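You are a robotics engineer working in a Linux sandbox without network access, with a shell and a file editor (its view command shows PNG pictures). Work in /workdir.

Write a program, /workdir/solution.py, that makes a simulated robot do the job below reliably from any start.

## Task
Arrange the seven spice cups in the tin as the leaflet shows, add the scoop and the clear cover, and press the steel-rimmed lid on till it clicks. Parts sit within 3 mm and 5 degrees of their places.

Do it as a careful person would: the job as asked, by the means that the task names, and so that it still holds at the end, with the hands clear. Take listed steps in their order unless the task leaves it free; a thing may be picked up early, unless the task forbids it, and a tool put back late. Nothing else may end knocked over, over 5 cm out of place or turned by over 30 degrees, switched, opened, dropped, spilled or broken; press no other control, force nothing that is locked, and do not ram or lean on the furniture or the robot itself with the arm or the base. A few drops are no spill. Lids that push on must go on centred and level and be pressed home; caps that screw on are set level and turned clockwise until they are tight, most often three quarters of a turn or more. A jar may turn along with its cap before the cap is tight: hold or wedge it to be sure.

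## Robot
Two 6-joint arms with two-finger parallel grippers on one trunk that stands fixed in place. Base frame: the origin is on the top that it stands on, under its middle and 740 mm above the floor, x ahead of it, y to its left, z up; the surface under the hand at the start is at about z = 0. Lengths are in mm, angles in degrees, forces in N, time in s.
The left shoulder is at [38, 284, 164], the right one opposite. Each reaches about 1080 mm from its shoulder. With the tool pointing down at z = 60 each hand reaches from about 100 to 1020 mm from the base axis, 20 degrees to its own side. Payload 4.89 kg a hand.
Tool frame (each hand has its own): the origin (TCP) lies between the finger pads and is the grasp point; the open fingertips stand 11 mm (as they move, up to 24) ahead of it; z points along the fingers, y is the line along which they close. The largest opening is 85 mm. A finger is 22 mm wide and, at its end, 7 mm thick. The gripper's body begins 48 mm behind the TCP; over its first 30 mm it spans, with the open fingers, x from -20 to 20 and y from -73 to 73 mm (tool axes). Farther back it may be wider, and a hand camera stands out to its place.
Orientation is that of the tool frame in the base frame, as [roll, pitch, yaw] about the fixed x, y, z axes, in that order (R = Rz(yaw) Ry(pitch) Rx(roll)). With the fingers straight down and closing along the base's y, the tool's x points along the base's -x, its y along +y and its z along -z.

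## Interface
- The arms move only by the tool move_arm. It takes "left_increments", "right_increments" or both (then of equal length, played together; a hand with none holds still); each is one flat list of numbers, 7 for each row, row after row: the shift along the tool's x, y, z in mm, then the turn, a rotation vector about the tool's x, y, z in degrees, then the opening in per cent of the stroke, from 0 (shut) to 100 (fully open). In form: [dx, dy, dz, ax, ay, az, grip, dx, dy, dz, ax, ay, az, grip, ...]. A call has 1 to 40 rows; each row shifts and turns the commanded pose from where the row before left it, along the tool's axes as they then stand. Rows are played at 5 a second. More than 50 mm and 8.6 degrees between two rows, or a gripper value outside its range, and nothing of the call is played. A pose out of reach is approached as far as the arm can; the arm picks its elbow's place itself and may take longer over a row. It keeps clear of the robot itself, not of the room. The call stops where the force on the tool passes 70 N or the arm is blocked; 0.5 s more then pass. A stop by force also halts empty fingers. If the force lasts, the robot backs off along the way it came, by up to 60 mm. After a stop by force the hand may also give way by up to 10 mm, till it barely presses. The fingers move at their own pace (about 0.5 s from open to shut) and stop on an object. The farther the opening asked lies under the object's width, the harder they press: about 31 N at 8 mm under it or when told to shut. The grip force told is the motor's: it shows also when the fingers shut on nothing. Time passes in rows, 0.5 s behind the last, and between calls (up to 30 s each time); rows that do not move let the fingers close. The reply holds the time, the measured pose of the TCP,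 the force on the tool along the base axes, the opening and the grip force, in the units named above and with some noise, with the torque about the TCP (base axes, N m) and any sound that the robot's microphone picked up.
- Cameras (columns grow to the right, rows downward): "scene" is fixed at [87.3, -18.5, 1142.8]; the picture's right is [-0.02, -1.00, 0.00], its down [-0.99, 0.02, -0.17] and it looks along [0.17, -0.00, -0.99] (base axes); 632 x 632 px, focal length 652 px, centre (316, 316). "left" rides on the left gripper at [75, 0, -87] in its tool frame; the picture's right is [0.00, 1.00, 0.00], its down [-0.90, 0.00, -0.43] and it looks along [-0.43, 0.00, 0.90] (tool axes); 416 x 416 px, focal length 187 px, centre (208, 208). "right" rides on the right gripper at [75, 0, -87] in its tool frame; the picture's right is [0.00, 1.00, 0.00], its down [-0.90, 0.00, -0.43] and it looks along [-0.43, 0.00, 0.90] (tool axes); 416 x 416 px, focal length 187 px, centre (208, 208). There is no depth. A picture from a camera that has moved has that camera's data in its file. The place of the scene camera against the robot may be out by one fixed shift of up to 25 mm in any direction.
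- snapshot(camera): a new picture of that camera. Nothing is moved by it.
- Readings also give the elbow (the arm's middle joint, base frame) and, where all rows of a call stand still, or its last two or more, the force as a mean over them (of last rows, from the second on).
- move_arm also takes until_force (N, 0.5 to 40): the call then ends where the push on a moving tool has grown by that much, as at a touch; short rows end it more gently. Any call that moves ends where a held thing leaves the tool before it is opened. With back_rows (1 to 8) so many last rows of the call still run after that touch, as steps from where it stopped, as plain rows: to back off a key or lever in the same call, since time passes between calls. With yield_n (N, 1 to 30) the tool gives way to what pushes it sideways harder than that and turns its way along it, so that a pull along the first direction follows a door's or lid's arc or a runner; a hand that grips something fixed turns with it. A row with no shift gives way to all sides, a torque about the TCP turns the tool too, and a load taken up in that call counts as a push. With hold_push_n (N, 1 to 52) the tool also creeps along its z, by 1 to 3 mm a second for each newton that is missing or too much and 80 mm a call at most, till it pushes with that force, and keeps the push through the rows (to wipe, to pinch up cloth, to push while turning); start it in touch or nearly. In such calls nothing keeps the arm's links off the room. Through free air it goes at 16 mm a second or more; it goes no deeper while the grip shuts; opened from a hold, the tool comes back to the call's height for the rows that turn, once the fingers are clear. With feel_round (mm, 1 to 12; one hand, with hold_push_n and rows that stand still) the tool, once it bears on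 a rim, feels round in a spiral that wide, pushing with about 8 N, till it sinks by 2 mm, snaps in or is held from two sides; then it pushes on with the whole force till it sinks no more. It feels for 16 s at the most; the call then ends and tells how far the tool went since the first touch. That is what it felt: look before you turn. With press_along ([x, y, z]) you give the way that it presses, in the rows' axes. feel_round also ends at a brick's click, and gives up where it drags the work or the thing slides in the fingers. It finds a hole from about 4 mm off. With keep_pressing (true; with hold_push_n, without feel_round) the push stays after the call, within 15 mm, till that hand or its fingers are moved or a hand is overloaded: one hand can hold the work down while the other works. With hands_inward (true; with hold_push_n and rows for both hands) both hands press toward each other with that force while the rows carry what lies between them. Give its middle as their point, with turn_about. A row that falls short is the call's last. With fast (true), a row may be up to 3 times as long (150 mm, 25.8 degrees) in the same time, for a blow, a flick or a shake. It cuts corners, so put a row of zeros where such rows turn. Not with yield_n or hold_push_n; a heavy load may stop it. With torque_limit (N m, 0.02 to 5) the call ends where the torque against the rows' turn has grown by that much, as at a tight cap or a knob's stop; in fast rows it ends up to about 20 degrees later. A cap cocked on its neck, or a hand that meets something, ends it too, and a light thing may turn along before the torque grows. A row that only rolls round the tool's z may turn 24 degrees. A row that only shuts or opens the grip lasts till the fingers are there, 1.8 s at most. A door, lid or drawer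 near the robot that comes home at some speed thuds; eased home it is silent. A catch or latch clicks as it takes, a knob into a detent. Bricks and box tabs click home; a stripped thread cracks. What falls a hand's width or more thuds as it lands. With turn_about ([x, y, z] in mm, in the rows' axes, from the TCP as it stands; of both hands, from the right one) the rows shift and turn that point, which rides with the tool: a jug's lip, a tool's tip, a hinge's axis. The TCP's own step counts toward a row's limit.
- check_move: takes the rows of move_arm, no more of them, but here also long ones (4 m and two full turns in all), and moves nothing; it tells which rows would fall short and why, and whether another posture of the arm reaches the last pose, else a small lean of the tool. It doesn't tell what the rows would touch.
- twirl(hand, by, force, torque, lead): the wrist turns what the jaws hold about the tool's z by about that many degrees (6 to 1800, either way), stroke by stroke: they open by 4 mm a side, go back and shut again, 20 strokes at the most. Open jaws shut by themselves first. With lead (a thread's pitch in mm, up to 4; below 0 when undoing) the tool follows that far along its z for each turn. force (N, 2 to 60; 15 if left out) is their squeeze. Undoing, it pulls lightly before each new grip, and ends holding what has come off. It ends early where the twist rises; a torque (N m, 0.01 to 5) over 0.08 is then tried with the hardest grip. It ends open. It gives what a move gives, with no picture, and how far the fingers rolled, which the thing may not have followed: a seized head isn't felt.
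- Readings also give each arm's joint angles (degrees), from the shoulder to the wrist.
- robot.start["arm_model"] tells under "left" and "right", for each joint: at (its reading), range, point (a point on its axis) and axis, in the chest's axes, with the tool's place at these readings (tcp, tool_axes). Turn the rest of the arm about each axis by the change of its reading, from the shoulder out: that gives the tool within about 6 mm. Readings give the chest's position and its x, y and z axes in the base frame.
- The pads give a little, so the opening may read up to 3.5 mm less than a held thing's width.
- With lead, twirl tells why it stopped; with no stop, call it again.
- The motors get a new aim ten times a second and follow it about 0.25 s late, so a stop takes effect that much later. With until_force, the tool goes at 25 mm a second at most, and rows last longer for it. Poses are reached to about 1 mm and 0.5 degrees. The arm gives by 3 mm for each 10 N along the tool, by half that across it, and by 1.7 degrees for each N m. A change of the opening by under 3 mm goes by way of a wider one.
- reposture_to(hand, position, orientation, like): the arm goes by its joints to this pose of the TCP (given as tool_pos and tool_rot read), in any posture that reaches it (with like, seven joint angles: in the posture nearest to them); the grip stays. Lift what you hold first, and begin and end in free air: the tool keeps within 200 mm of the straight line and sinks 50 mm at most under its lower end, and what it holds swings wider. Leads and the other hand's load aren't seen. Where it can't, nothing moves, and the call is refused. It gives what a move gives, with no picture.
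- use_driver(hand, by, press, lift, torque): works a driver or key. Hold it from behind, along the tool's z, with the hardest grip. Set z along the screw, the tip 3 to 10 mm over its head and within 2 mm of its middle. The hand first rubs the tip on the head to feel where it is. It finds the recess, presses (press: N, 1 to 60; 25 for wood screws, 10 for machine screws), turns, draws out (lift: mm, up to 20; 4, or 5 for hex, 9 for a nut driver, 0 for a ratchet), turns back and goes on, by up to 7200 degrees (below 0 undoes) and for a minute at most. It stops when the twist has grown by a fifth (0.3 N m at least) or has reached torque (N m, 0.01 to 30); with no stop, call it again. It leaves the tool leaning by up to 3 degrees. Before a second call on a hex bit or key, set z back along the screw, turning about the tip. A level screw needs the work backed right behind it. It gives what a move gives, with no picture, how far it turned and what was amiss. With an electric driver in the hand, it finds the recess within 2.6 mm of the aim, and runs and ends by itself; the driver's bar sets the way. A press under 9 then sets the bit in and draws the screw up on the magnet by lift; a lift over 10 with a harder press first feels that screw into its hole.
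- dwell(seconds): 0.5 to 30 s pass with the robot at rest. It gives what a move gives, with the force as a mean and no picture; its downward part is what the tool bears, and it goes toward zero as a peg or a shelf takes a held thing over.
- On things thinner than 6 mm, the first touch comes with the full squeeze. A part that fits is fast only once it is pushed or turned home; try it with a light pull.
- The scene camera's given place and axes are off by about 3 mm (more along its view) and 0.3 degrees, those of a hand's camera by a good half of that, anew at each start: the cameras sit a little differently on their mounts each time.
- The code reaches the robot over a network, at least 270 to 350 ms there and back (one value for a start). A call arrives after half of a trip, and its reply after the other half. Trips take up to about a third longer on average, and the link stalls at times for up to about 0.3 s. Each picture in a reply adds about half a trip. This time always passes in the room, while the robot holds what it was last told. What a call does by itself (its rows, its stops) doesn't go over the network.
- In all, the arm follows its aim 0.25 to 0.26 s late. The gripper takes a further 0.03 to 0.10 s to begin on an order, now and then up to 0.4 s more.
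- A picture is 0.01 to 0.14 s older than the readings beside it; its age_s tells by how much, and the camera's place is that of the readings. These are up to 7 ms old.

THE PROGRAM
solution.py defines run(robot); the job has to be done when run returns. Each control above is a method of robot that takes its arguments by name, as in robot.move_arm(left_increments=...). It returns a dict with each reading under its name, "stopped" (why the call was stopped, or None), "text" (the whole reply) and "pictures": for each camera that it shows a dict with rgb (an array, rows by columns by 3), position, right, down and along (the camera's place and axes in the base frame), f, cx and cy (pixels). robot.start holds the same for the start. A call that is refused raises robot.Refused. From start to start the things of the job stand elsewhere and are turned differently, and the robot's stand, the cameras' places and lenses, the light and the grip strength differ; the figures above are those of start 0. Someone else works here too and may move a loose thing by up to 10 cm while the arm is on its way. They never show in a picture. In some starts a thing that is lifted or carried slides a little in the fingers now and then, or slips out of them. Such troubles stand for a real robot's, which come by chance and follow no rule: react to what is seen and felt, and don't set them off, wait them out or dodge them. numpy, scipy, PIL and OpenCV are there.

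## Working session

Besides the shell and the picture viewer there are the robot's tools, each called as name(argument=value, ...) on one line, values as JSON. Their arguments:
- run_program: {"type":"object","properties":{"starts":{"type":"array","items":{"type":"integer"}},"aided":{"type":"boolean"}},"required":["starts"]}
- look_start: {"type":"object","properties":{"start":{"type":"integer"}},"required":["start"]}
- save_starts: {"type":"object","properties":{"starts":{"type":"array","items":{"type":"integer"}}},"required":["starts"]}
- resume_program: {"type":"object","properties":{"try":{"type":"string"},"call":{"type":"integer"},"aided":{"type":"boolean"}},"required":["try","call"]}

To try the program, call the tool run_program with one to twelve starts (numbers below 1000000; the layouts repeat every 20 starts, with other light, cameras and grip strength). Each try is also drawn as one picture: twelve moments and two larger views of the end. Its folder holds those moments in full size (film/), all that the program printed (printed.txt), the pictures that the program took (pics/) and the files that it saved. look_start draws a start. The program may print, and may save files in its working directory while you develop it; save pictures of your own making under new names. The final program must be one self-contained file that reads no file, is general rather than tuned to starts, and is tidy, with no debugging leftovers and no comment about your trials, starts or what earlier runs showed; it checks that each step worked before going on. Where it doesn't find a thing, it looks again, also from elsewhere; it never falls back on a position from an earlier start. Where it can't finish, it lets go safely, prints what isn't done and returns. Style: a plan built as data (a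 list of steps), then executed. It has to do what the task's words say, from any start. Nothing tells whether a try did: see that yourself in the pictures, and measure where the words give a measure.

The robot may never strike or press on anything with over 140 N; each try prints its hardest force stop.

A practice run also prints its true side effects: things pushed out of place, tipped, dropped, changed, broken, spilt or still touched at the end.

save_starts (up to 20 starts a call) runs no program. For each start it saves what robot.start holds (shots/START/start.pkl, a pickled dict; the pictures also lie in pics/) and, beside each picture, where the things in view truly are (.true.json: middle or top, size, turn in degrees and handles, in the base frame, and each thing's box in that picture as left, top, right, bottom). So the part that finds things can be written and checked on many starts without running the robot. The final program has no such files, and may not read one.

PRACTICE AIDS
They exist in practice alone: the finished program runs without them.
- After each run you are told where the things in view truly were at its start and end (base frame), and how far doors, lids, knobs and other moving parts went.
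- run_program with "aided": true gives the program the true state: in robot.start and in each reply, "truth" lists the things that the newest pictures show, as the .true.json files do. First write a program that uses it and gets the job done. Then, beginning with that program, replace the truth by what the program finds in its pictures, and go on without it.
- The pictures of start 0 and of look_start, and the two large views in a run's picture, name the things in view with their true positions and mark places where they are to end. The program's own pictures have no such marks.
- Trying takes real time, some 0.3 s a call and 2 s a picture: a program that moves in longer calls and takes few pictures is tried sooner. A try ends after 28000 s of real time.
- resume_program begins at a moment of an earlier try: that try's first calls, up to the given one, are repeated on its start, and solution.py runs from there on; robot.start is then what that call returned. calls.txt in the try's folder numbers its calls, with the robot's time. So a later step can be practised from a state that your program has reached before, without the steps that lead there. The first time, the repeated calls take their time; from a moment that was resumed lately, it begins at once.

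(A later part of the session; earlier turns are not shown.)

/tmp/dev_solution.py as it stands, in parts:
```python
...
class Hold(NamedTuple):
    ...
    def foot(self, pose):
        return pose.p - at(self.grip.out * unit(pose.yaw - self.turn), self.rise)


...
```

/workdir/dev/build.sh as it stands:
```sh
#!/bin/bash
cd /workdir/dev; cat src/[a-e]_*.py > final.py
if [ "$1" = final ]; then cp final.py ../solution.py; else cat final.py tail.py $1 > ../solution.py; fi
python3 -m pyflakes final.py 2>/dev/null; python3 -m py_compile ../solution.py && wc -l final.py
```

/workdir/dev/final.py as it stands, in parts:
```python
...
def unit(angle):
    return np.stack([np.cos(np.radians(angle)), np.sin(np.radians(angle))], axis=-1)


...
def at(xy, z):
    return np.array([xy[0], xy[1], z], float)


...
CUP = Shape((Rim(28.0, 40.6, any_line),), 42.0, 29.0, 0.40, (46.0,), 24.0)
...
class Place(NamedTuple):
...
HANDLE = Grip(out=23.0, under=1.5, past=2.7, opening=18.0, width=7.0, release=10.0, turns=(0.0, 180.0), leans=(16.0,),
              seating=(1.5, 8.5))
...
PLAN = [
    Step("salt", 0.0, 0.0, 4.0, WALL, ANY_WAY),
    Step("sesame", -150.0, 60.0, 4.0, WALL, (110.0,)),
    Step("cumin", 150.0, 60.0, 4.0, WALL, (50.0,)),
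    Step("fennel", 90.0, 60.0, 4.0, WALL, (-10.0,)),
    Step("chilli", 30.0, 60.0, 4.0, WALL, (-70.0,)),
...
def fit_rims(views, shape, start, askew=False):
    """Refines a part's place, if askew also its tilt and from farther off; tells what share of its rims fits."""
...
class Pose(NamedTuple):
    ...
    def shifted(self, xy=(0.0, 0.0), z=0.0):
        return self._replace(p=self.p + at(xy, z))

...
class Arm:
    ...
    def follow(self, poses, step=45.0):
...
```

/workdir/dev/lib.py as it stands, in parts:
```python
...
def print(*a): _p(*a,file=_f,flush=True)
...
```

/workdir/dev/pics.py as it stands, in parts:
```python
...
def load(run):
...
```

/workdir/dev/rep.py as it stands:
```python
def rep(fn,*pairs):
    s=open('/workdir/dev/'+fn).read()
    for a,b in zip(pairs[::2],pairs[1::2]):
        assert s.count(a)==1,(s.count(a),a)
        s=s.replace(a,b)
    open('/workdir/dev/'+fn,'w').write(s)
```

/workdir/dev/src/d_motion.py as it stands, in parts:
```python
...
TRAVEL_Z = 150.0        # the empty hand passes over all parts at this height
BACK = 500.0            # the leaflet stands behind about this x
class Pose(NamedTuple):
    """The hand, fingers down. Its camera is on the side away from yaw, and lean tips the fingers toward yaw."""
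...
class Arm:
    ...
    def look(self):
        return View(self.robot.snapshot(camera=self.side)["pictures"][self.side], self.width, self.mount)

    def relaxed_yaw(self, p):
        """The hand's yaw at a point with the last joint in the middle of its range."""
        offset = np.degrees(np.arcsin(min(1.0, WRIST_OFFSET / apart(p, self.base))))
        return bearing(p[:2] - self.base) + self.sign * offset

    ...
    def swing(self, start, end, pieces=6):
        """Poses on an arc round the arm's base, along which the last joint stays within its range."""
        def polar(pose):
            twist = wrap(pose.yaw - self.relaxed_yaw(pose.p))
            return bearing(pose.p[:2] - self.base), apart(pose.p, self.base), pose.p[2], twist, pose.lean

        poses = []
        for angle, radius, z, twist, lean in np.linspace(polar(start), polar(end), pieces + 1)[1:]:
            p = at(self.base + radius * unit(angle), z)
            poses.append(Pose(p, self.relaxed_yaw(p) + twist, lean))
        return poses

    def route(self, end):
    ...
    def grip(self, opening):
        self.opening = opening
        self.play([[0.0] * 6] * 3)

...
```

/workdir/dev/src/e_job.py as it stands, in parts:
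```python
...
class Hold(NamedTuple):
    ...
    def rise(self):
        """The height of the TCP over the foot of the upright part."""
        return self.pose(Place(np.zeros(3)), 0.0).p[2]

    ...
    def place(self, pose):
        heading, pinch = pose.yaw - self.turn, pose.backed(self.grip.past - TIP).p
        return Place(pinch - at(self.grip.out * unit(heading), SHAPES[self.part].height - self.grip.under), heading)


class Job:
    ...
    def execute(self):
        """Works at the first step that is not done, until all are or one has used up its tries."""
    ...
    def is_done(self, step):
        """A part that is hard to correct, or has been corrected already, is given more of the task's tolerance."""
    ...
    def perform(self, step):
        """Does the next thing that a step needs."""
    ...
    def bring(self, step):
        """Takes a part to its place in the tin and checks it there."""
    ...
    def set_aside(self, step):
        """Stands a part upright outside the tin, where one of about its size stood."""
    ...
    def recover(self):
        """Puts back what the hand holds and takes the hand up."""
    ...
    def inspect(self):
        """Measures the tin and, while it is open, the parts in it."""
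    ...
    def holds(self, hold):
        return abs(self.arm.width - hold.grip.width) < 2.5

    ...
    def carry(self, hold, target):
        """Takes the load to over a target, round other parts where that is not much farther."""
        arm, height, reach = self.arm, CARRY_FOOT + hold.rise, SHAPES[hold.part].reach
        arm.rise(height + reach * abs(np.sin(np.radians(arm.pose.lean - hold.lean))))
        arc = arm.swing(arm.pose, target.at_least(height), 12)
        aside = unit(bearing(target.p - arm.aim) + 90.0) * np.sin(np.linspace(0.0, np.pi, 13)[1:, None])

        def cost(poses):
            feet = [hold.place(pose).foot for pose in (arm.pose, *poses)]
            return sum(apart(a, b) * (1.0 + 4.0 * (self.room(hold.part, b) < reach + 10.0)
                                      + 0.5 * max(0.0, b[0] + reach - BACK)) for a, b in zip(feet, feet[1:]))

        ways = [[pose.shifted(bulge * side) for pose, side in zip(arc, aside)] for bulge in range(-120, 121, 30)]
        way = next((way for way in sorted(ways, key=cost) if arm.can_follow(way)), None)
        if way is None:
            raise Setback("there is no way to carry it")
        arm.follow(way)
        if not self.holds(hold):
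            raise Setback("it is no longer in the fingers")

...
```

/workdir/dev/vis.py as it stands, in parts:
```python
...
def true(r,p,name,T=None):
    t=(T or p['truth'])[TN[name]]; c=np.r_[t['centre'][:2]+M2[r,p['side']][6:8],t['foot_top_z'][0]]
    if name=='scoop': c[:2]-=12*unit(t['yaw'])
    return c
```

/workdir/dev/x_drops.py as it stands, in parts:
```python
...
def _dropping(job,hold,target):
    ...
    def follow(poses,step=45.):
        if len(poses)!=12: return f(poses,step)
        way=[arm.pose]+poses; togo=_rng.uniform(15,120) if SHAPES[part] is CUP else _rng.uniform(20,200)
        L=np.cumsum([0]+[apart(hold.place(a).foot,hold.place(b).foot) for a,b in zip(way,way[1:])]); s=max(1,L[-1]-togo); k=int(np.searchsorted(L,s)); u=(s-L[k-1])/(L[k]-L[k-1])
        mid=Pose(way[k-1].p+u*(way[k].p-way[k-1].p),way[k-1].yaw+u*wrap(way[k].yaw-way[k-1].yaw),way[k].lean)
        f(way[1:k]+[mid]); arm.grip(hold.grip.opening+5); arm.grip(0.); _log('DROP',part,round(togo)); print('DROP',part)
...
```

```bash
cd /workdir/runs; grep -B9 -A6 "seated scoop" 029_start32/log.txt | cut -c1-130 | sed -n '1,16p;69,102p'; grep -h -i "scoop" ../start0/pics/*.true.json ../shots/0/pics/*.true.json 2>/dev/null | head -3; python3 - <<'E'
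import json,glob
f=glob.glob('/workdir/shots/0/**/*.true.json',recursive=True); print(f)
for t in json.load(open(f[0])) if isinstance(json.load(open(f[0])),list) else json.load(open(f[0]))['things']:
    if 'scoop' in t['name'] or 'salt' in t['name']: print(t)
E
```

```text
    T spice scoop [277.0, 8.0, 93.0] -90.0 7
  pic 28 last_look bring scoop
  target [277.   6.  63.] shift [0. 0. 0.]
  m 214.7 r 1 {'until_force': 3.0} [276.6   6.  122.1] -89.9 w 6.7 F [0.6, -0.3, 0.4] 
  m 216.2 r 3 {'until_force': 3.0} [277.    5.1 115.7] -90.0 w 6.7 F [0.4, 0.1, -0.2] 
  m 218.9 r 9 {'until_force': 3.0} [277.3   6.5  95.3] -90.0 w 6.7 F [-0.6, -0.8, -0.4] 
  m 221.2 r 7 {'until_force': 3.0} [277.8   5.7  78.7] -90.0 w 6.7 F [0.0, 0.1, -0.6] 
  m 222.5 r 2 {'until_force': 3.0} [276.5   6.2  73.9] -89.9 w 6.7 F [0.2, -0.6, 0.1] 
  m 224.2 r 4 {'until_force': 3.0} [276.7   6.2  68. ] -90.0 w 6.7 F [-0.2, 0.0, 0.2] stopped in row 4 (right hand): TOUCH's lin
  seated scoop [-0.3  0.2  5. ]
  m 225.7 r 3  [276.7   6.2  68. ] -89.9 w 6.7 F [0.0, 0.7, 0.5] 
  m 227.2 r 3  [276.7   6.2  68. ] -89.9 w 9.5 F [-0.2, -0.5, 0.1] 
  m 229.1 r 5  [276.2   6.2  88.7] -89.9 w 9.5 F [0.6, -0.5, -0.3] 
  m 231.2 r 6  [276.9   6.3 150.2] -89.9 w 9.5 F [-0.7, -0.2, 0.4] 
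  m 234.2 r 8  [276.9  12.  150.3] -87.1 w 0.3 F [-0.3, 0.7, 0.0] 
    T spice scoop [276.0, 9.0, 36.0] -90.0 0
    T spice scoop [276.0, 11.0, 95.0] -90.0 0
  pic 88 last_look bring scoop
  target [276.8   5.8  63. ] shift [0. 0. 0.]
  m 837.7 r 1 {'until_force': 3.0} [275.9   6.7 122.4] -90.2 w 7.0 F [-0.3, 0.1, -0.9] 
  m 839.2 r 3 {'until_force': 3.0} [276.8   6.2 114.9] -90.2 w 7.0 F [0.4, 1.0, 0.4] 
  m 841.7 r 8 {'until_force': 3.0} [277.    6.1  95.1] -90.2 w 7.0 F [0.2, -0.9, -1.0] 
  m 844.0 r 7 {'until_force': 3.0} [276.5   4.1  79.7] -90.2 w 7.0 F [-0.9, 0.0, 0.3] 
  m 845.2 r 2 {'until_force': 3.0} [276.    6.4  74.5] -90.1 w 7.0 F [-0.2, -0.3, -0.1] 
  m 847.4 r 5 {'until_force': 3.0} [277.2   6.5  65.1] -90.1 w 7.0 F [-0.3, 0.5, 0.3] stopped in row 5 (right hand): TOUCH's lin
  seated scoop [0.4 0.7 2.1]
  m 848.9 r 3  [277.3   6.5  65.1] -90.2 w 7.0 F [0.4, -0.3, 0.8] 
  m 850.3 r 3  [277.3   6.4  65.1] -90.2 w 9.6 F [-0.5, -0.4, -0.7] 
  m 852.2 r 5  [277.5   6.4  85.3] -90.2 w 9.6 F [0.2, 1.5, 0.5] 
  m 854.3 r 6  [276.5   6.3 151.2] -90.1 w 9.6 F [0.0, 0.3, -0.2] 
  m 857.3 r 8  [276.9  11.1 150.1] -87.0 w 0.0 F [-0.3, 0.4, -0.4] 
    T salt cup [278.0, 9.0, 25.0] 87.0 0
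--
    T spice scoop [275.0, 11.0, 96.0] -90.0 0
  pic 104 last_look bring scoop
  target [276.6   5.8  63. ] shift [0. 0. 0.]
  m 1000.7 r 1 {'until_force': 3.0} [276.2   6.6 122.4] -90.3 w 6.6 F [0.1, 0.1, -0.7] 
  m 1002.3 r 4 {'until_force': 3.0} [276.3   6.7 115.7] -90.2 w 6.6 F [0.5, 0.5, 0.1] 
  m 1005.0 r 9 {'until_force': 3.0} [276.6   5.8  95.2] -90.3 w 6.6 F [-0.1, -1.1, -0.1] 
  m 1007.2 r 7 {'until_force': 3.0} [275.4   5.8  79.2] -90.2 w 6.6 F [-0.1, -0.4, -0.2] 
  m 1008.5 r 2 {'until_force': 3.0} [276.3   5.7  74.3] -90.2 w 6.6 F [0.0, 0.1, -0.7] 
  m 1010.2 r 4 {'until_force': 3.0} [276.6   5.   65.9] -90.2 w 6.6 F [0.0, 0.1, -0.2] 
  seated scoop [ 0.  -0.8  2.9]
  m 1011.7 r 3  [276.6   5.   65.4] -90.2 w 6.6 F [0.4, 0.7, 0.6] 
  m 1013.1 r 3  [276.9   5.1  65.3] -90.2 w 9.7 F [-0.6, -0.3, 0.2] 
  m 1015.0 r 5  [277.    5.4  84.9] -90.2 w 9.7 F [0.2, 0.1, 0.0] 
  m 1017.1 r 6  [275.9   5.4 150.2] -90.1 w 9.7 F [0.0, 0.5, -0.8] 
  m 1020.1 r 8  [277.1  11.2 150. ] -87.4 w 0.2 F [0.1, 0.3, 0.3] 
    T salt cup [277.0, 7.0, 25.0] 88.0 0
{"time_s": 0.0, "things": [{"name": "round spice tin", "centre": [335.0, -88.0, 36.0], "size": [185.0, 185.0, 72.0], "yaw": -3.0, "tilt": 0, "foot_top_z": [0.0, 72.0], "box": [0, 0, 97, 108]}, {"name": "salt cup", "centre": [449.0, 76.0, 25.0], "size": [58.0, 58.0, 42.0], "yaw": 90.0, "tilt": 0, "foot_top_z": [4.0, 46.0], "box": [121, 102, 157, 136]}, {"name": "turmeric cup", "centre": [153.0, 104.0, 21.0], "size": [58.0, 58.0, 42.0], "yaw": 135.0, "tilt": 0, "foot_top_z": [0.0, 42.0]}, {"name": "mustard seed cup", "centre": [449.0, 254.0, 25.0], "size": [58.0, 58.0, 42.0], "yaw": 90.0, "tilt": 0, "foot_top_z": [4.0, 46.0], "box": [215, 102, 245, 136]}, {"name": "chilli cup", "centre": [271.0, 76.0, 25.0], "size": [58.0, 58.0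, 42.0], "yaw": 90.0, "tilt": 0, "foot_top_z": [4.0, 46.0], "box": [102, 0, 144, 25]}, {"name": "fennel cup", "centre": [343.0, 169.0, 25.0], "size": [58.0, 58.0, 42.0], "yaw": 38.0, "tilt": 0, "foot_top_z": [4.0, 46.0], "box": [165, 26, 200, 75]}, {"name": "cumin cup", "centre": [449.0, 165.0, 25.0], "size": [58.0, 58.0, 42.0], "yaw": 90.0, "tilt": 0, "foot_top_z": [4.0, 46.0], "box": [168, 102, 199, 136]}, {"name": "sesame cup", "centre": [360.0, 254.0, 25.0], "size": [58.0, 58.0, 42.0], "yaw": 90.0, "tilt": 0, "foot_top_z": [4.0, 46.0], "box": [215, 40, 250, 85]}, {"name": "spice scoop", "centre": [168.0, 290.0, 8.0], "size": [46.0, 22.0, 16.0], "yaw": -73.0, "tilt": 0, "foot_top_z": [0.0, 16.0]}, {"name": "clear inner cover", "centre": [289.0, -355.0, 15.0], "size": [176.0, 176.0, 21.0], "yaw": 87.0, "tilt": 0, "foot_top_z": [4.0, 25.0]}, {"name": "steel-rimmed lid", "centre": [497.0, -367.0, 23.0], "size": [193.0, 193.0, 38.0], "yaw": 87.0, "tilt": 0, "foot_top_z": [4.0, 42.0]}, {"name": "spice tin leaflet", "centre": [635.0, 33.0, 133.0], "size": [420.0, 193.0, 265.0], "yaw": -89.0, "tilt": 0, "foot_top_z": [0.0, 265.0], "box": [0, 161, 231, 310]}, {"name": "square blue tray", "centre": [360.0, 165.0, 7.0], "size": [275.0, 275.0, 13.0], "yaw": -90.0, "tilt": 0, "foot_top_z": [0.0, 13.0], "box": [97, 0, 263, 144]}, {"name": "long maroon tray", "centre": [397.0, -361.0, 7.0], "size": [215.0, 410.0, 13.0], "yaw": -93.0, "tilt": 0, "foot_top_z": [0.0, 13.0], "box": [0, 154, 13, 191]}, {"name": "yellow dishcloth", "centre": [490.0, 456.0, 18.0], "corners": [[424.0, 519.0, 15.0], [478.0, 378.0, 24.0], [552.0, 477.0, 5.0], [499.0, 569.0, 2.0]], "top_z": 49.0, "box": [284, 106, 368, 169]}]}
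{"time_s": 0.0, "things": [{"name": "round spice tin", "centre": [335.0, -88.0, 36.0], "size": [185.0, 185.0, 72.0], "yaw": -3.0, "tilt": 0, "foot_top_z": [0.0, 72.0], "box": [224, 0, 357, 80]}, {"name": "salt cup", "centre": [449.0, 76.0, 25.0], "size": [58.0, 58.0, 42.0], "yaw": 90.0, "tilt": 0, "foot_top_z": [4.0, 46.0], "box": [338, 70, 386, 109]}, {"name": "turmeric cup", "centre": [153.0, 104.0, 21.0], "size": [58.0, 58.0, 42.0], "yaw": 135.0, "tilt": 0, "foot_top_z": [0.0, 42.0]}, {"name": "mustard seed cup", "centre": [449.0, 254.0, 25.0], "size": [58.0, 58.0, 42.0], "yaw": 90.0, "tilt": 0, "foot_top_z": [4.0, 46.0]}, {"name": "chilli cup", "centre": [271.0, 76.0, 25.0], "size": [58.0, 58.0, 42.0], "yaw": 90.0, "tilt": 0, "foot_top_z": [4.0, 46.0]}, {"name": "fennel cup", "centre": [343.0, 169.0, 25.0], "size": [58.0, 58.0, 42.0], "yaw": 38.0, "tilt": 0, "foot_top_z": [4.0, 46.0], "box": [409, 11, 416, 41]}, {"name": "cumin cup", "centre": [449.0, 165.0, 25.0], "size": [58.0, 58.0, 42.0], "yaw": 90.0, "tilt": 0, "foot_top_z": [4.0, 46.0], "box": [383, 72, 416, 109]}, {"name": "sesame cup", "centre": [360.0, 254.0, 25.0], "size": [58.0, 58.0, 42.0], "yaw": 90.0, "tilt": 0, "foot_top_z": [4.0, 46.0]}, {"name": "spice scoop", "centre": [168.0, 290.0, 8.0], "size": [46.0, 22.0, 16.0], "yaw": -73.0, "tilt": 0, "foot_top_z": [0.0, 16.0]}, {"name": "clear inner cover", "centre": [289.0, -355.0, 15.0], "size": [176.0, 176.0, 21.0], "yaw": 87.0, "tilt": 0, "foot_top_z": [4.0, 25.0], "box": [69, 0, 169, 46]}, {"name": "steel-rimmed lid", "centre": [497.0, -367.0, 23.0], "size": [193.0, 193.0, 38.0], "yaw": 87.0, "tilt": 0, "foot_top_z": [4.0, 42.0], "box": [79, 60, 177, 167]}, {"name": "spice tin leaflet", "centre": [635.0, 33.0, 133.0], "size": [420.0, 193.0, 265.0], "yaw":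 -89.0, "tilt": 0, "foot_top_z": [0.0, 265.0], "box": [220, 139, 416, 291]}, {"name": "square blue tray", "centre": [360.0, 165.0, 7.0], "size": [275.0, 275.0, 13.0], "yaw": -90.0, "tilt": 0, "foot_top_z": [0.0, 13.0], "box": [323, 0, 416, 120]}, {"name": "long maroon tray", "centre": [397.0, -361.0, 7.0], "size": [215.0, 410.0, 13.0], "yaw": -93.0, "tilt": 0, "foot_top_z": [0.0, 13.0], "box": [52, 0, 183, 172]}, {"name": "yellow dishcloth", "centre": [490.0, 456.0, 18.0], "corners": [[424.0, 519.0, 15.0], [478.0, 378.0, 24.0], [552.0, 477.0, 5.0], [499.0, 569.0, 2.0]], "top_z": 49.0}]}
{"time_s": 0.0, "things": [{"name": "round spice tin", "centre": [335.0, -88.0, 36.0], "size": [185.0, 185.0, 72.0], "yaw": -3.0, "tilt": 0, "foot_top_z": [0.0, 72.0], "box": [292, 228, 402, 341]}, {"name": "salt cup", "centre": [449.0, 76.0, 25.0], "size": [58.0, 58.0, 42.0], "yaw": 90.0, "tilt": 0, "foot_top_z": [4.0, 46.0], "box": [234, 206, 268, 244]}, {"name": "turmeric cup", "centre": [153.0, 104.0, 21.0], "size": [58.0, 58.0, 42.0], "yaw": 135.0, "tilt": 0, "foot_top_z": [0.0, 42.0], "box": [216, 376, 252, 411]}, {"name": "mustard seed cup", "centre": [449.0, 254.0, 25.0], "size": [58.0, 58.0, 42.0], "yaw": 90.0, "tilt": 0, "foot_top_z": [4.0, 46.0], "box": [131, 208, 169, 246]}, {"name": "chilli cup", "centre": [271.0, 76.0, 25.0], "size": [58.0, 58.0, 42.0], "yaw": 90.0, "tilt": 0, "foot_top_z": [4.0, 46.0], "box": [233, 306, 268, 343]}, {"name": "fennel cup", "centre": [343.0, 169.0, 25.0], "size": [58.0, 58.0, 42.0], "yaw": 38.0, "tilt": 0, "foot_top_z": [4.0, 46.0], "box": [179, 266, 216, 303]}, {"name": "cumin cup", "centre": [449.0, 165.0, 25.0], "size": [58.0, 58.0, 42.0], "yaw": 90.0, "tilt": 0, "foot_top_z": [4.0, 46.0], "box": [183, 207, 219, 245]}, {"name": "sesame cup",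 "centre": [360.0, 254.0, 25.0], "size": [58.0, 58.0, 42.0], "yaw": 90.0, "tilt": 0, "foot_top_z": [4.0, 46.0], "box": [130, 257, 168, 294]}, {"name": "spice scoop", "centre": [168.0, 290.0, 8.0], "size": [46.0, 22.0, 16.0], "yaw": -73.0, "tilt": 0, "foot_top_z": [0.0, 16.0], "box": [114, 382, 140, 396]}, {"name": "clear inner cover", "centre": [289.0, -355.0, 15.0], "size": [176.0, 176.0, 21.0], "yaw": 87.0, "tilt": 0, "foot_top_z": [4.0, 25.0], "box": [447, 264, 548, 363]}, {"name": "steel-rimmed lid", "centre": [497.0, -367.0, 23.0], "size": [193.0, 193.0, 38.0], "yaw": 87.0, "tilt": 0, "foot_top_z": [4.0, 42.0], "box": [444, 148, 552, 252]}, {"name": "spice tin leaflet", "centre": [635.0, 33.0, 133.0], "size": [420.0, 193.0, 265.0], "yaw": -89.0, "tilt": 0, "foot_top_z": [0.0, 265.0], "box": [121, 14, 402, 185]}, {"name": "square blue tray", "centre": [360.0, 165.0, 7.0], "size": [275.0, 275.0, 13.0], "yaw": -90.0, "tilt": 0, "foot_top_z": [0.0, 13.0], "box": [121, 202, 280, 356]}, {"name": "long maroon tray", "centre": [397.0, -361.0, 7.0], "size": [215.0, 410.0, 13.0], "yaw": -93.0, "tilt": 0, "foot_top_z": [0.0, 13.0], "box": [435, 142, 561, 371]}, {"name": "yellow dishcloth", "centre": [490.0, 456.0, 18.0], "corners": [[424.0, 519.0, 15.0], [478.0, 378.0, 24.0], [552.0, 477.0, 5.0], [499.0, 569.0, 2.0]], "top_z": 49.0, "box": [0, 178, 85, 245]}]}
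['/workdir/shots/0/pics/000_scene.true.json', '/workdir/shots/0/pics/000_right.true.json', '/workdir/shots/0/pics/000_left.true.json']
{'name': 'salt cup', 'centre': [449.0, 76.0, 25.0], 'size': [58.0, 58.0, 42.0], 'yaw': 90.0, 'tilt': 0, 'foot_top_z': [4.0, 46.0], 'box': [234, 206, 268, 244]}
{'name': 'spice scoop', 'centre': [168.0, 290.0, 8.0], 'size': [46.0, 22.0, 16.0], 'yaw': -73.0, 'tilt': 0, 'foot_top_z': [0.0, 16.0], 'box': [114, 382, 140, 396]}
```

```bash
cd /workdir/dev; python3 - <<'E'
from rep import rep
rep('src/d_motion.py',
'''        """Poses on an arc round the arm's base, along which the last joint stays within its range."""''',
'''        """Poses on an arc round the arm's base, along which the last joint stays in range, kept in front of the leaflet."""''',
'''        for angle, radius, z, twist, lean in np.linspace(polar(start), polar(end), pieces + 1)[1:]:
            p = at(self.base + radius * unit(angle), z)
            poses.append(Pose(p, self.relaxed_yaw(p) + twist, lean))
        return poses
''','''        for angle, radius, z, twist, lean in np.linspace(polar(start), polar(end), pieces + 1):
            p = at(np.minimum(self.base + radius * unit(angle), (BACK, np.inf)), z)
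            poses.append(Pose(p, self.relaxed_yaw(p) + twist, lean))
        return poses + [end]
''')
rep('src/e_job.py','''np.sin(np.linspace(0.0, np.pi, 13)[1:, None])''','''np.sin(np.radians(np.r_[0:181:15, 180]))[:, None]''')
rep('x_drops.py','len(poses)!=12','len(poses)!=14')
E
cat > x_stage.py <<'E'

# ======== test: when does the salt move
PLAN[:]=[PLAN[0],PLAN[7]]
_flat=HANDLE._replace(out=22.,past=3.,leans=(0.,),seating=(2.5,8.5))
VAR=[('flat 9.5',_flat._replace(release=9.5),1),('flat 10.5',_flat._replace(release=10.5),1),('lean 10',HANDLE,1),('lean 11 direct',HANDLE._replace(release=11.),0),('flat 10.5 direct',_flat._replace(release=10.5),0),('lean 11',HANDLE._replace(release=11.),1)]
def _run(robot):
    job=Job(robot)
    for name,g,ease in VAR:
        _S['var']=name,ease; PLAN[1]=PLAN[1]._replace(grip=g)
        job.tries.clear(); job.corrections.clear(); job.corrections['scoop']=9
        try:
            while not job.is_done(PLAN[0]): job.perform(PLAN[0])
            if not job.measured: job.inspect()
            job.bring(PLAN[1]); job.set_aside(PLAN[1])
        except Setback as e: print('failed',e); job.recover()
def _st(job,tag):
    v=job.arm.look(); T=_S['truth']; s=T['salt cup']; c=T['spice scoop']
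    p=fit_rims([v],CUP,job.seen['salt'])[0].foot-job.seen['salt'].foot
    _S.setdefault('o',[]).append(f"{tag} salt {s['centre'][0]:.0f},{s['centre'][1]:.0f},{s['yaw']:.0f} sc {c['centre'][0]:.0f},{c['centre'][1]:.0f},{c['centre'][2]:.0f}/{c['tilt']}")
_seat=Job.seat
def seat(job,hold,target):
    if hold.part=='scoop': _st(job,'over')
    _seat(job,hold,target)
    if hold.part=='scoop': _st(job,'seat'); _S['go']=1
Job.seat=seat
_let=Job.let_go
def let_go(job):
    if not _S.pop('go',0): return _let(job)
    hold,_=job.load
    if _S['var'][1]: job.arm.grip(hold.grip.width-1.5); _st(job,'ease')
    job.arm.grip(hold.grip.release); _st(job,'open')
    job.seen[hold.part],job.load,job.measured=hold.place(job.arm.pose),None,False
    job.arm.rise(TRAVEL_Z); _st(job,'up'); print(_S['var'][0],'|',' | '.join(_S.pop('o')))
Job.let_go=let_go
E
./build.sh x_stage.py
```

```text
1207 final.py
```

run_program(starts=[32,33], aided=true)

```text
start 32: the program ran to its end; ended at 1131 s after 629 calls; force stops 0; side effects: none; picture: runs/030_start32/film.png
truly, at the start (base frame, mm): round spice tin middle [276.0, 12.0, 36.0], turned 79.0 degrees; salt cup middle [417.0, 272.0, 25.0], turned 73.0 degrees; turmeric cup middle [289.0, 293.0, 25.0], turned 91.0 degrees; mustard seed cup middle [124.0, 241.0, 21.0], turned 168.0 degrees; chilli cup middle [459.0, -74.0, 21.0], turned 63.0 degrees; fennel cup middle [287.0, 382.0, 25.0], turned 91.0 degrees; cumin cup middle [469.0, 50.0, 21.0], turned -138.0 degrees; sesame cup middle [416.0, 367.0, 25.0], turned -159.0 degrees; spice scoop middle [353.0, 245.0, 12.0], turned 81.0 degrees; clear inner cover middle [269.0, -267.0, 15.0], turned 79.0 degrees; steel-rimmed lid middle [473.0, -307.0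, 23.0], turned 79.0 degrees; spice tin leaflet middle [643.0, 88.0, 133.0], turned -93.0 degrees; long maroon tray middle [375.0, -288.0, 7.0], turned -101.0 degrees; yellow dishcloth middle [490.0, 556.0, 18.0]; square blue tray middle [378.0, 295.0, 7.0], turned -89.0 degrees; stone mortar middle [700.0, -440.0, 45.0], turned -90.0 degrees
truly, at the end (base frame, mm): round spice tin middle [276.0, 12.0, 36.0], turned 79.0 degrees; salt cup middle [277.0, 9.0, 25.0], turned 83.0 degrees; turmeric cup middle [289.0, 293.0, 25.0], turned 91.0 degrees; mustard seed cup middle [124.0, 241.0, 21.0], turned 168.0 degrees; chilli cup middle [459.0, -74.0, 21.0], turned 63.0 degrees; fennel cup middle [287.0, 382.0, 25.0], turned 91.0 degrees; cumin cup middle [469.0, 50.0, 21.0], turned -138.0 degrees; sesame cup middle [416.0, 367.0, 25.0], turned -159.0 degrees; spice scoop middle [430.0, 271.0, 12.0], turned -1.0 degrees; steel-rimmed lid middle [473.0, -307.0, 23.0], turned 79.0 degrees; square blue tray middle [378.0, 295.0, 7.0], turned -89.0 degrees; spice tin leaflet middle [643.0, 88.0, 133.0], turned -93.0 degrees; yellow dishcloth middle [490.0, 556.0, 18.0]; red checked cloth middle [302.0, 570.0, 24.0]
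flat 9.5 | over salt 277,12,85 sc 276,11,94/0 | seat salt 277,12,85 sc 276,11,39/0 | ease salt 277,12,85 sc 276,11,39/0 | open salt 276,9,82 sc 275,9,36/0 | up salt 276,9,82 sc 275,9,36/0
aside scoop
nudge salt 2.5
flat 10.5 | over salt 276,12,82 sc 276,10,96/3 | seat salt 276,12,82 sc 277,11,38/3 | ease salt 276,12,82 sc 277,11,38/3 | open salt 277,11,85 sc 278,10,36/0 | up salt 277,11,85 sc 278,10,36/0
aside scoop
nudge salt 1.7
lean 10 | over salt 277,11,85 sc 276,13,93/1 | seat salt 277,11,85 sc 277,11,36/1 | ease salt 277,11,85 sc 277,11,36/1 | open salt 277,9,84 sc 277,10,36/0 | up salt 277,9,84 sc 277,10,36/0
aside scoop
nudge salt 2.7
lean 11 direct | over salt 276,11,83 sc 275,11,94/3 | seat salt 276,11,83 sc 277,10,38/3 | open salt 276,11,83 sc 277,10,36/0 | up salt 276,11,83 sc 277,10,36/0
aside scoop
flat 10.5 direct | over salt 276,11,83 sc 277,12,96/1 | seat salt 276,11,83 sc 276,12,38/1 | open salt 277,10,83 sc 277,11,36/0 | up salt 277,10,83 sc 277,11,36/0
aside scoop
nudge salt 1.9
lean 11 | over salt 277,11,83 sc 277,11,96/1 | seat salt 277,11,83 sc 277,11,37/1 | ease salt 277,11,83 sc 277,11,37/1 | open salt 277,9,83 sc 277,9,36/0 | up salt 277,9,83 sc 277,9,36/0
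aside scoop

start 33: the program ran to its end; ended at 561 s after 333 calls; force stops 0; side effects: none; picture: runs/030_start33/film.png
truly, at the start (base frame, mm): round spice tin middle [309.0, -49.0, 36.0], turned -95.0 degrees; salt cup middle [399.0, 126.0, 25.0], turned 90.0 degrees; turmeric cup middle [221.0, 215.0, 25.0], turned 90.0 degrees; mustard seed cup middle [399.0, 304.0, 25.0], turned 90.0 degrees; chilli cup middle [105.0, 15.0, 21.0], turned 36.0 degrees; fennel cup middle [221.0, 304.0, 25.0], turned 90.0 degrees; cumin cup middle [399.0, 215.0, 25.0], turned 90.0 degrees; sesame cup middle [310.0, 304.0, 25.0], turned 90.0 degrees; spice scoop middle [242.0, 377.0, 8.0], turned -17.0 degrees; clear inner cover middle [241.0, -279.0, 15.0], turned 89.0 degrees; steel-rimmed lid middle [449.0, -284.0, 23.0], turned 89.0 degrees; spice tin leaflet middle [593.0, 82.0, 133.0], turned -87.0 degrees; yellow dishcloth middle [440.0, 506.0, 18.0]; long maroon tray middle [349.0, -281.0, 7.0], turned -91.0 degrees
truly, at the end (base frame, mm): round spice tin middle [309.0, -49.0, 36.0], turned -95.0 degrees; salt cup middle [308.0, -51.0, 25.0], turned 80.0 degrees; turmeric cup middle [221.0, 215.0, 25.0], turned 90.0 degrees; mustard seed cup middle [399.0, 304.0, 25.0], turned 90.0 degrees; chilli cup middle [105.0, 15.0, 21.0], turned 36.0 degrees; fennel cup middle [221.0, 304.0, 25.0], turned 90.0 degrees; cumin cup middle [399.0, 215.0, 25.0], turned 90.0 degrees; sesame cup middle [310.0, 304.0, 25.0], turned 90.0 degrees; spice scoop middle [307.0, -50.0, 36.0], turned -91.0 degrees; clear inner cover middle [241.0, -279.0, 15.0], turned 89.0 degrees; steel-rimmed lid middle [449.0, -284.0, 23.0], turned 89.0 degrees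; long maroon tray middle [349.0, -281.0, 7.0], turned -91.0 degrees; square blue tray middle [310.0, 215.0, 7.0], turned -90.0 degrees; spice tin leaflet middle [593.0, 82.0, 133.0], turned -87.0 degrees
nudge salt 2.2
flat 9.5 | over salt 308,-49,82 sc 308,-50,94/1 | seat salt 308,-49,82 sc 307,-49,39/1 | ease salt 308,-49,82 sc 307,-49,39/1 | open salt 309,-52,81 sc 306,-50,36/1 | up salt 309,-52,81 sc 306,-50,36/0
aside scoop
failed the fingers met something on the way down
aside scoop
failed the fingers met something on the way down
aside scoop
failed the fingers met something on the way down
aside scoop
failed the fingers met something on the way down
aside scoop
failed the fingers met something on the way down
lean 11 | over salt 309,-51,80 sc 308,-50,97/1 | seat salt 309,-51,80 sc 308,-50,38/1 | ease salt 309,-51,80 sc 308,-50,38/1 | open salt 308,-52,80 sc 307,-50,36/0 | up salt 308,-52,80 sc 307,-50,36/0
aside scoop
failed the fingers met something on the way down
```

```bash
cd /workdir/dev; cat > x_stage.py <<'E'

# ======== test: when does the salt move
PLAN[:]=[PLAN[0],PLAN[7]]
_flat=HANDLE._replace(out=22.,past=3.,leans=(0.,),seating=(2.5,8.5))
PLAN[1]=PLAN[1]._replace(grip=_flat)
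VAR=[((5.5,9.5),2.5),((8.,),2.5),((9.5,),2.5),((11.,),2.5),((4.,8.),2.5),((5.5,9.5),5.),((9.5,),0.5),((14.,),2.5)]
class _Done(Exception): pass
def _run(robot):
    job=Job(robot)
    try: job.execute()
    except _Done: pass
def _m(job,part):
    v=job.arm.look(); p=job.seen[part]
    for _ in range(2): p=fit_rims([v],CUP,p)[0]; p=Place(at(p.foot,4.))
    job.seen[part]=p; return p.foot
_let=Job.let_go
def let_go(job):
    hold,_=job.load; arm=job.arm
    if hold.part!='scoop': return _let(job)
    def pose(z,xy=None): return hold.pose(Place(at((job.seen['salt'].foot[:2] if xy is None else xy)+[0,12],28.)),-90.).shifted(z=z)
    res={v:[] for v in VAR}
    for k in range(3*len(VAR)):
        ops,z=v=VAR[k%len(VAR)]
        _m(job,'salt'); arm.follow([pose(z)],3.); a=_m(job,'salt'); c0=np.array(_S['truth']['spice scoop']['centre']); t0=np.array(_S['truth']['salt cup']['centre'])
        for o in ops: arm.grip(o)
        w=arm.width; b=_m(job,'salt'); t=_S['truth']['spice scoop']; c=np.array(t['centre']); t1=np.array(_S['truth']['salt cup']['centre'])
        res[v].append(f"{(b-a)[:2]}({(t1-t0)[1]:.0f}) w{w} sc{(c-c0).astype(int)}")
        xy=b[:2]+np.clip(c[:2]-t1[:2],-1,1)*0
        arm.follow([pose(0.,xy)],3.); arm.grip(0.)
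        if not job.holds(hold): print('lost',k); break
        arm.follow([pose(3.,xy)],3.)
    for v in VAR: print(v,' | '.join(res[v]))
    raise _Done
Job.let_go=let_go
E
./build.sh x_stage.py
```

```text
1207 final.py
```

run_program(starts=[32,33], aided=true)

```text
start 32: the program ran to its end; ended at 451 s after 324 calls; force stops 0; side effects: spice scoop is still touched; picture: runs/031_start32/film.png
truly, at the start (base frame, mm): round spice tin middle [276.0, 12.0, 36.0], turned 79.0 degrees; salt cup middle [417.0, 272.0, 25.0], turned 73.0 degrees; turmeric cup middle [289.0, 293.0, 25.0], turned 91.0 degrees; mustard seed cup middle [124.0, 241.0, 21.0], turned 168.0 degrees; chilli cup middle [459.0, -74.0, 21.0], turned 63.0 degrees; fennel cup middle [287.0, 382.0, 25.0], turned 91.0 degrees; cumin cup middle [469.0, 50.0, 21.0], turned -138.0 degrees; sesame cup middle [416.0, 367.0, 25.0], turned -159.0 degrees; spice scoop middle [353.0, 245.0, 12.0], turned 81.0 degrees; clear inner cover middle [269.0, -267.0, 15.0], turned 79.0 degrees; steel-rimmed lid middle [473.0, -307.0, 23.0], turned 79.0 degrees; spice tin leaflet middle [643.0, 88.0, 133.0], turned -93.0 degrees; long maroon tray middle [375.0, -288.0, 7.0], turned -101.0 degrees; yellow dishcloth middle [490.0, 556.0, 18.0]; square blue tray middle [378.0, 295.0, 7.0], turned -89.0 degrees; stone mortar middle [700.0, -440.0, 45.0], turned -90.0 degrees
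truly, at the end (base frame, mm): round spice tin middle [276.0, 12.0, 36.0], turned 79.0 degrees; salt cup middle [289.0, -25.0, 25.0], turned 83.0 degrees; turmeric cup middle [289.0, 293.0, 25.0], turned 91.0 degrees; mustard seed cup middle [124.0, 241.0, 21.0], turned 168.0 degrees; chilli cup middle [459.0, -74.0, 21.0], turned 63.0 degrees; fennel cup middle [287.0, 382.0, 25.0], turned 91.0 degrees; cumin cup middle [469.0, 50.0, 21.0], turned -138.0 degrees; sesame cup middle [416.0, 367.0, 25.0], turned -159.0 degrees; spice scoop middle [290.0, -25.0, 39.0], turned -90.0 degrees; clear inner cover middle [269.0, -267.0, 15.0], turned 79.0 degrees; steel-rimmed lid middle [473.0, -307.0, 23.0], turned 79.0 degrees; long maroon tray middle [375.0, -288.0, 7.0], turned -101.0 degrees; square blue tray middle [378.0, 295.0, 7.0], turned -89.0 degrees; spice tin leaflet middle [643.0, 88.0, 133.0], turned -93.0 degrees
((5.5, 9.5), 2.5) [ 0.9 -1.9](-2) w9.8 sc[ 1  0 -2] | [ 0.8 -1.3](-1) w9.3 sc[ 0 -2 -3] | [ 0.9 -2. ](-2) w9.7 sc[ 1 -3 -2]
((8.0,), 2.5) [ 0.3 -0.1](0) w8.3 sc[ 0  0 -2] | [ 0.4 -0.3](0) w8.3 sc[ 0  0 -2] | [ 0.3 -1.5](-2) w8.5 sc[ 0 -1 -3]
((9.5,), 2.5) [ 1.  -1.6](-2) w10.1 sc[ 1 -2 -2] | [ 0.1 -0.1](0) w9.9 sc[ 0 -1 -2] | [ 0.8 -0.8](-1) w10.0 sc[ 1 -1 -3]
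((11.0,), 2.5) [ 0.6 -0.5](0) w11.4 sc[ 0 -2 -3] | [ 0.7 -3. ](-3) w11.2 sc[-1 -2 -2] | [ 1.  -2.1](-1) w11.5 sc[ 1 -2 -2]
((4.0, 8.0), 2.5) [-0.2 -2. ](-2) w8.4 sc[ 0 -1 -2] | [ 0.5 -2.6](-3) w8.7 sc[-1 -2 -3] | [ 0.6 -2.7](-3) w8.8 sc[ 1 -3 -2]
((5.5, 9.5), 5.0) [ 0.6 -0.3](0) w9.6 sc[ 1 -1 -5] | [-0.1  0.4](0) w9.6 sc[-1 -1 -5] | [-0.6 -0. ](0) w9.7 sc[ 0  0 -4]
((9.5,), 0.5) [ 0.5 -2.7](-3) w9.8 sc[0 0 0] | [ 0.5 -4.1](-4) w10.1 sc[ 0 -2 -1] | [ 1.  -2.8](-3) w10.1 sc[ 1 -2 -1]
((14.0,), 2.5) [ 0.3 -2.7](-3) w14.0 sc[ 1 -2 -4] | [ 0.9 -0.6](-1) w14.1 sc[ 1 -1 -3] | [ 0.5 -1.4](-1) w14.0 sc[ 1 -2 -2]

start 33: the program ran to its end; ended at 474 s after 313 calls; force stops 0; side effects: none; picture: runs/031_start33/film.png
truly, at the start (base frame, mm): round spice tin middle [309.0, -49.0, 36.0], turned -95.0 degrees; salt cup middle [399.0, 126.0, 25.0], turned 90.0 degrees; turmeric cup middle [221.0, 215.0, 25.0], turned 90.0 degrees; mustard seed cup middle [399.0, 304.0, 25.0], turned 90.0 degrees; chilli cup middle [105.0, 15.0, 21.0], turned 36.0 degrees; fennel cup middle [221.0, 304.0, 25.0], turned 90.0 degrees; cumin cup middle [399.0, 215.0, 25.0], turned 90.0 degrees; sesame cup middle [310.0, 304.0, 25.0], turned 90.0 degrees; spice scoop middle [242.0, 377.0, 8.0], turned -17.0 degrees; clear inner cover middle [241.0, -279.0, 15.0], turned 89.0 degrees; steel-rimmed lid middle [449.0, -284.0, 23.0], turned 89.0 degrees; spice tin leaflet middle [593.0, 82.0, 133.0], turned -87.0 degrees; yellow dishcloth middle [440.0, 506.0, 18.0]; long maroon tray middle [349.0, -281.0, 7.0], turned -91.0 degrees
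truly, at the end (base frame, mm): round spice tin middle [329.0, -190.0, 36.0], turned -91.0 degrees; salt cup middle [313.0, -222.0, 25.0], turned 63.0 degrees; turmeric cup middle [224.0, 157.0, 25.0], turned 79.0 degrees; mustard seed cup middle [401.0, 272.0, 25.0], turned 95.0 degrees; chilli cup middle [105.0, 15.0, 21.0], turned 36.0 degrees; fennel cup middle [217.0, 249.0, 25.0], turned 84.0 degrees; cumin cup middle [408.0, 183.0, 25.0], turned 95.0 degrees; sesame cup middle [313.0, 265.0, 25.0], turned 94.0 degrees; spice scoop middle [313.0, -223.0, 36.0], turned -89.0 degrees; clear inner cover middle [260.0, -396.0, 15.0], turned 96.0 degrees; steel-rimmed lid middle [466.0, -373.0, 23.0], turned 97.0 degrees; square blue tray middle [320.0, 175.0, 7.0], turned -85.0 degrees; long maroon tray middle [367.0, -386.0, 7.0], turned -83.0 degrees; spice tin leaflet middle [593.0, 82.0, 133.0], turned -87.0 degrees
nudge salt 1.7
scoop: the right hand did not get where it was sent
lost 0
((5.5, 9.5), 2.5) [ 1.7 -0.2](0) w9.7 sc[1 0 0]
((8.0,), 2.5) 
((9.5,), 2.5) 
((11.0,), 2.5) 
((4.0, 8.0), 2.5) 
((5.5, 9.5), 5.0) 
((9.5,), 0.5) 
((14.0,), 2.5)
```

```bash
cd /workdir/runs; grep -B9 -A14 "SETBACK the right hand did not" 031_start33/log.txt | cut -c1-140; for r in 030_start33 029_start2 029_start28; do echo $r; grep -E "^ASIDE|choice|until_force|SETBACK" $r/log.txt | grep -A5 "^ASIDE" | grep -E "choice|TOUCH" | cut -c1-100 | head -14; done
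```

```text
  m 408.6 r 1  [293.9 -87.8  66.6] -269.9 w 6.8 F [0.9, -0.3, -1.2] 
  pic 85 _m let_go scoop
  m 411.0 r 3  [294.3 -87.6  68. ] -269.9 w 6.8 F [0.1, 0.9, 4.5] 
    T salt cup [293.0, -79.0, 25.0] 60.0 0
    T spice scoop [293.0, -81.0, 36.0] -92.0 0
  pic 86 _m let_go scoop
  m 412.7 r 2  [293.9 -89.6  67.7] -269.9 w 7.2 F [-0.5, 0.5, 9.1] 
  m 413.9 r 2  [293.2 -89.3  67.3] 90.0 w 8.1 F [1.4, 2.1, 18.1] 
  m 415.1 r 2  [292.7 -89.2  67.2] 90.0 w 8.1 F [1.8, 1.3, 27.6] 
SETBACK the right hand did not get where it was sent
  m 416.9 r 5  [289.4 -90.8  75.5] 90.0 w 7.1 F [1.0, 0.4, 0.0] 
  m 418.5 r 4  [293.  -89.9  87. ] -270.0 w 7.1 F [0.0, -0.2, 0.4] 
  m 420.1 r 4  [291.6 -89.3 124.6] -270.0 w 7.1 F [0.0, -0.1, -0.2] 
  m 424.0 r 14  [251.  373.  124.2] -197.2 w 7.1 F [-0.2, -0.3, 0.7] 
  m 431.2 r 32 {'until_force': 4.0} [251.8 374.3  30.7] -197.3 w 7.1 F [0.1, -0.2, -0.7] 
    T salt cup [291.0, -81.0, 25.0] 60.0 0
    T spice scoop [291.0, -83.0, 36.0] -92.0 0
  pic 87 _m let_go scoop
    low share 29.0 0.0 1
    low share 29.0 0.0 1
  m 466.1 r 156  [291.5 -90.6  61.5] 89.5 w 7.1 F [-0.8, 1.3, 0.4] 
  m 467.3 r 2  [292.2 -90.2  65.6] -269.9 w 7.1 F [-2.1, 2.6, -0.4] 
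    T round spice tin [328.0, -190.0, 36.0] -91.0 0
    T salt cup [313.0, -222.0, 25.0] 64.0 0
030_start33
  choice right [  8.5   0.    0.  270.5   0. ]
  m 305.7 r 3 {'until_force': 4.0} [305.2 -45.3  69.7] -89.4 w 25.9 F [1.0, -0.2, 1.0] stopped in ro
  choice right [  8.5 180.   -0.  270.5   0. ]
  m 342.2 r 3 {'until_force': 4.0} [304.8 -45.4  69.6] -269.5 w 26.0 F [0.3, 0.1, 1.0] stopped in ro
  choice right [  8.5   0.    0.  270.5   0. ]
  m 379.2 r 3 {'until_force': 4.0} [304.9 -45.2  69.6] -89.5 w 26.0 F [0.1, 0.1, 0.9] stopped in row
  choice right [  8.5 180.   -0.  270.5   0. ]
  m 415.6 r 3 {'until_force': 4.0} [304.8 -45.9  69.6] -269.5 w 26.0 F [0.4, 0.6, 2.3] stopped in ro
  choice right [  8.5   0.    0.  270.5   0. ]
  m 452.8 r 3 {'until_force': 4.0} [305.5 -45.3  69.8] -89.4 w 26.0 F [-0.4, 0.2, 1.1] stopped in ro
  choice right [  8.5 180.   -0.  269.    0. ]
  m 557.0 r 3 {'until_force': 4.0} [306.3 -47.3  67.9] 89.0 w 26.0 F [0.8, 0.5, 0.5] stopped in row 
029_start2
  choice left [  8.5   0.    0.  271.    0. ]
  choice right [  8.5 180.   -0.  270.    0. ]
  m 524.0 r 3 {'until_force': 4.0} [376.    0.4  69.5] 90.0 w 25.9 F [0.6, 1.1, 1.0] stopped in row 
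  choice right [  8.5   0.    0.  270.    0. ]
  m 560.2 r 3 {'until_force': 4.0} [375.5  -0.6  69.3] -89.9 w 26.0 F [-0.5, -0.1, 2.2] stopped in r
  choice right [  8.5 180.   -0.  270.    0. ]
  m 596.5 r 3 {'until_force': 4.0} [375.8  -0.4  69. ] -269.8 w 26.1 F [1.0, 1.5, -0.5] stopped in r
  choice right [  8.5   0.    0.  270.5   0. ]
  choice right [  8.5   0.    0.  270.    0. ]
  choice right [  8.5   0.    0.  271.    0. ]
  m 960.5 r 3 {'until_force': 4.0} [375.9   1.5  69.7] -89.2 w 26.2 F [-0.2, -0.9, 1.2] stopped in r
  choice right [  8.5 180.   -0.  270.5   0. ]
  m 1017.5 r 3 {'until_force': 4.0} [377.6   0.9  69.7] -269.6 w 26.0 F [0.9, 0.6, 1.6] stopped in r
029_start28
  choice left [  8.5   0.    0.  271.    0. ]
  m 356.0 l 3 {'until_force': 4.0} [408.4 -44.2  63.8] -89.1 w 25.8 F [0.5, 0.1, 0.8] stopped in row
  choice left [  8.5   0.    0.  270.5   0. ]
  m 482.9 l 3 {'until_force': 4.0} [408.4 -43.   63.7] -89.5 w 26.4 F [0.1, -0.1, 1.8] stopped in ro
  choice left [  8.5   0.    0.  270.5   0. ]
  m 608.8 l 3 {'until_force': 4.0} [408.2 -43.9  64. ] -89.5 w 26.0 F [0.1, 0.7, 0.2] stopped in row
  choice left [  8.5   0.    0.  271.5   0. ]
  m 776.8 l 3 {'until_force': 4.0} [408.5 -43.5  68.4] -88.6 w 26.0 F [-0.1, 0.3, -0.2] stopped in r
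```

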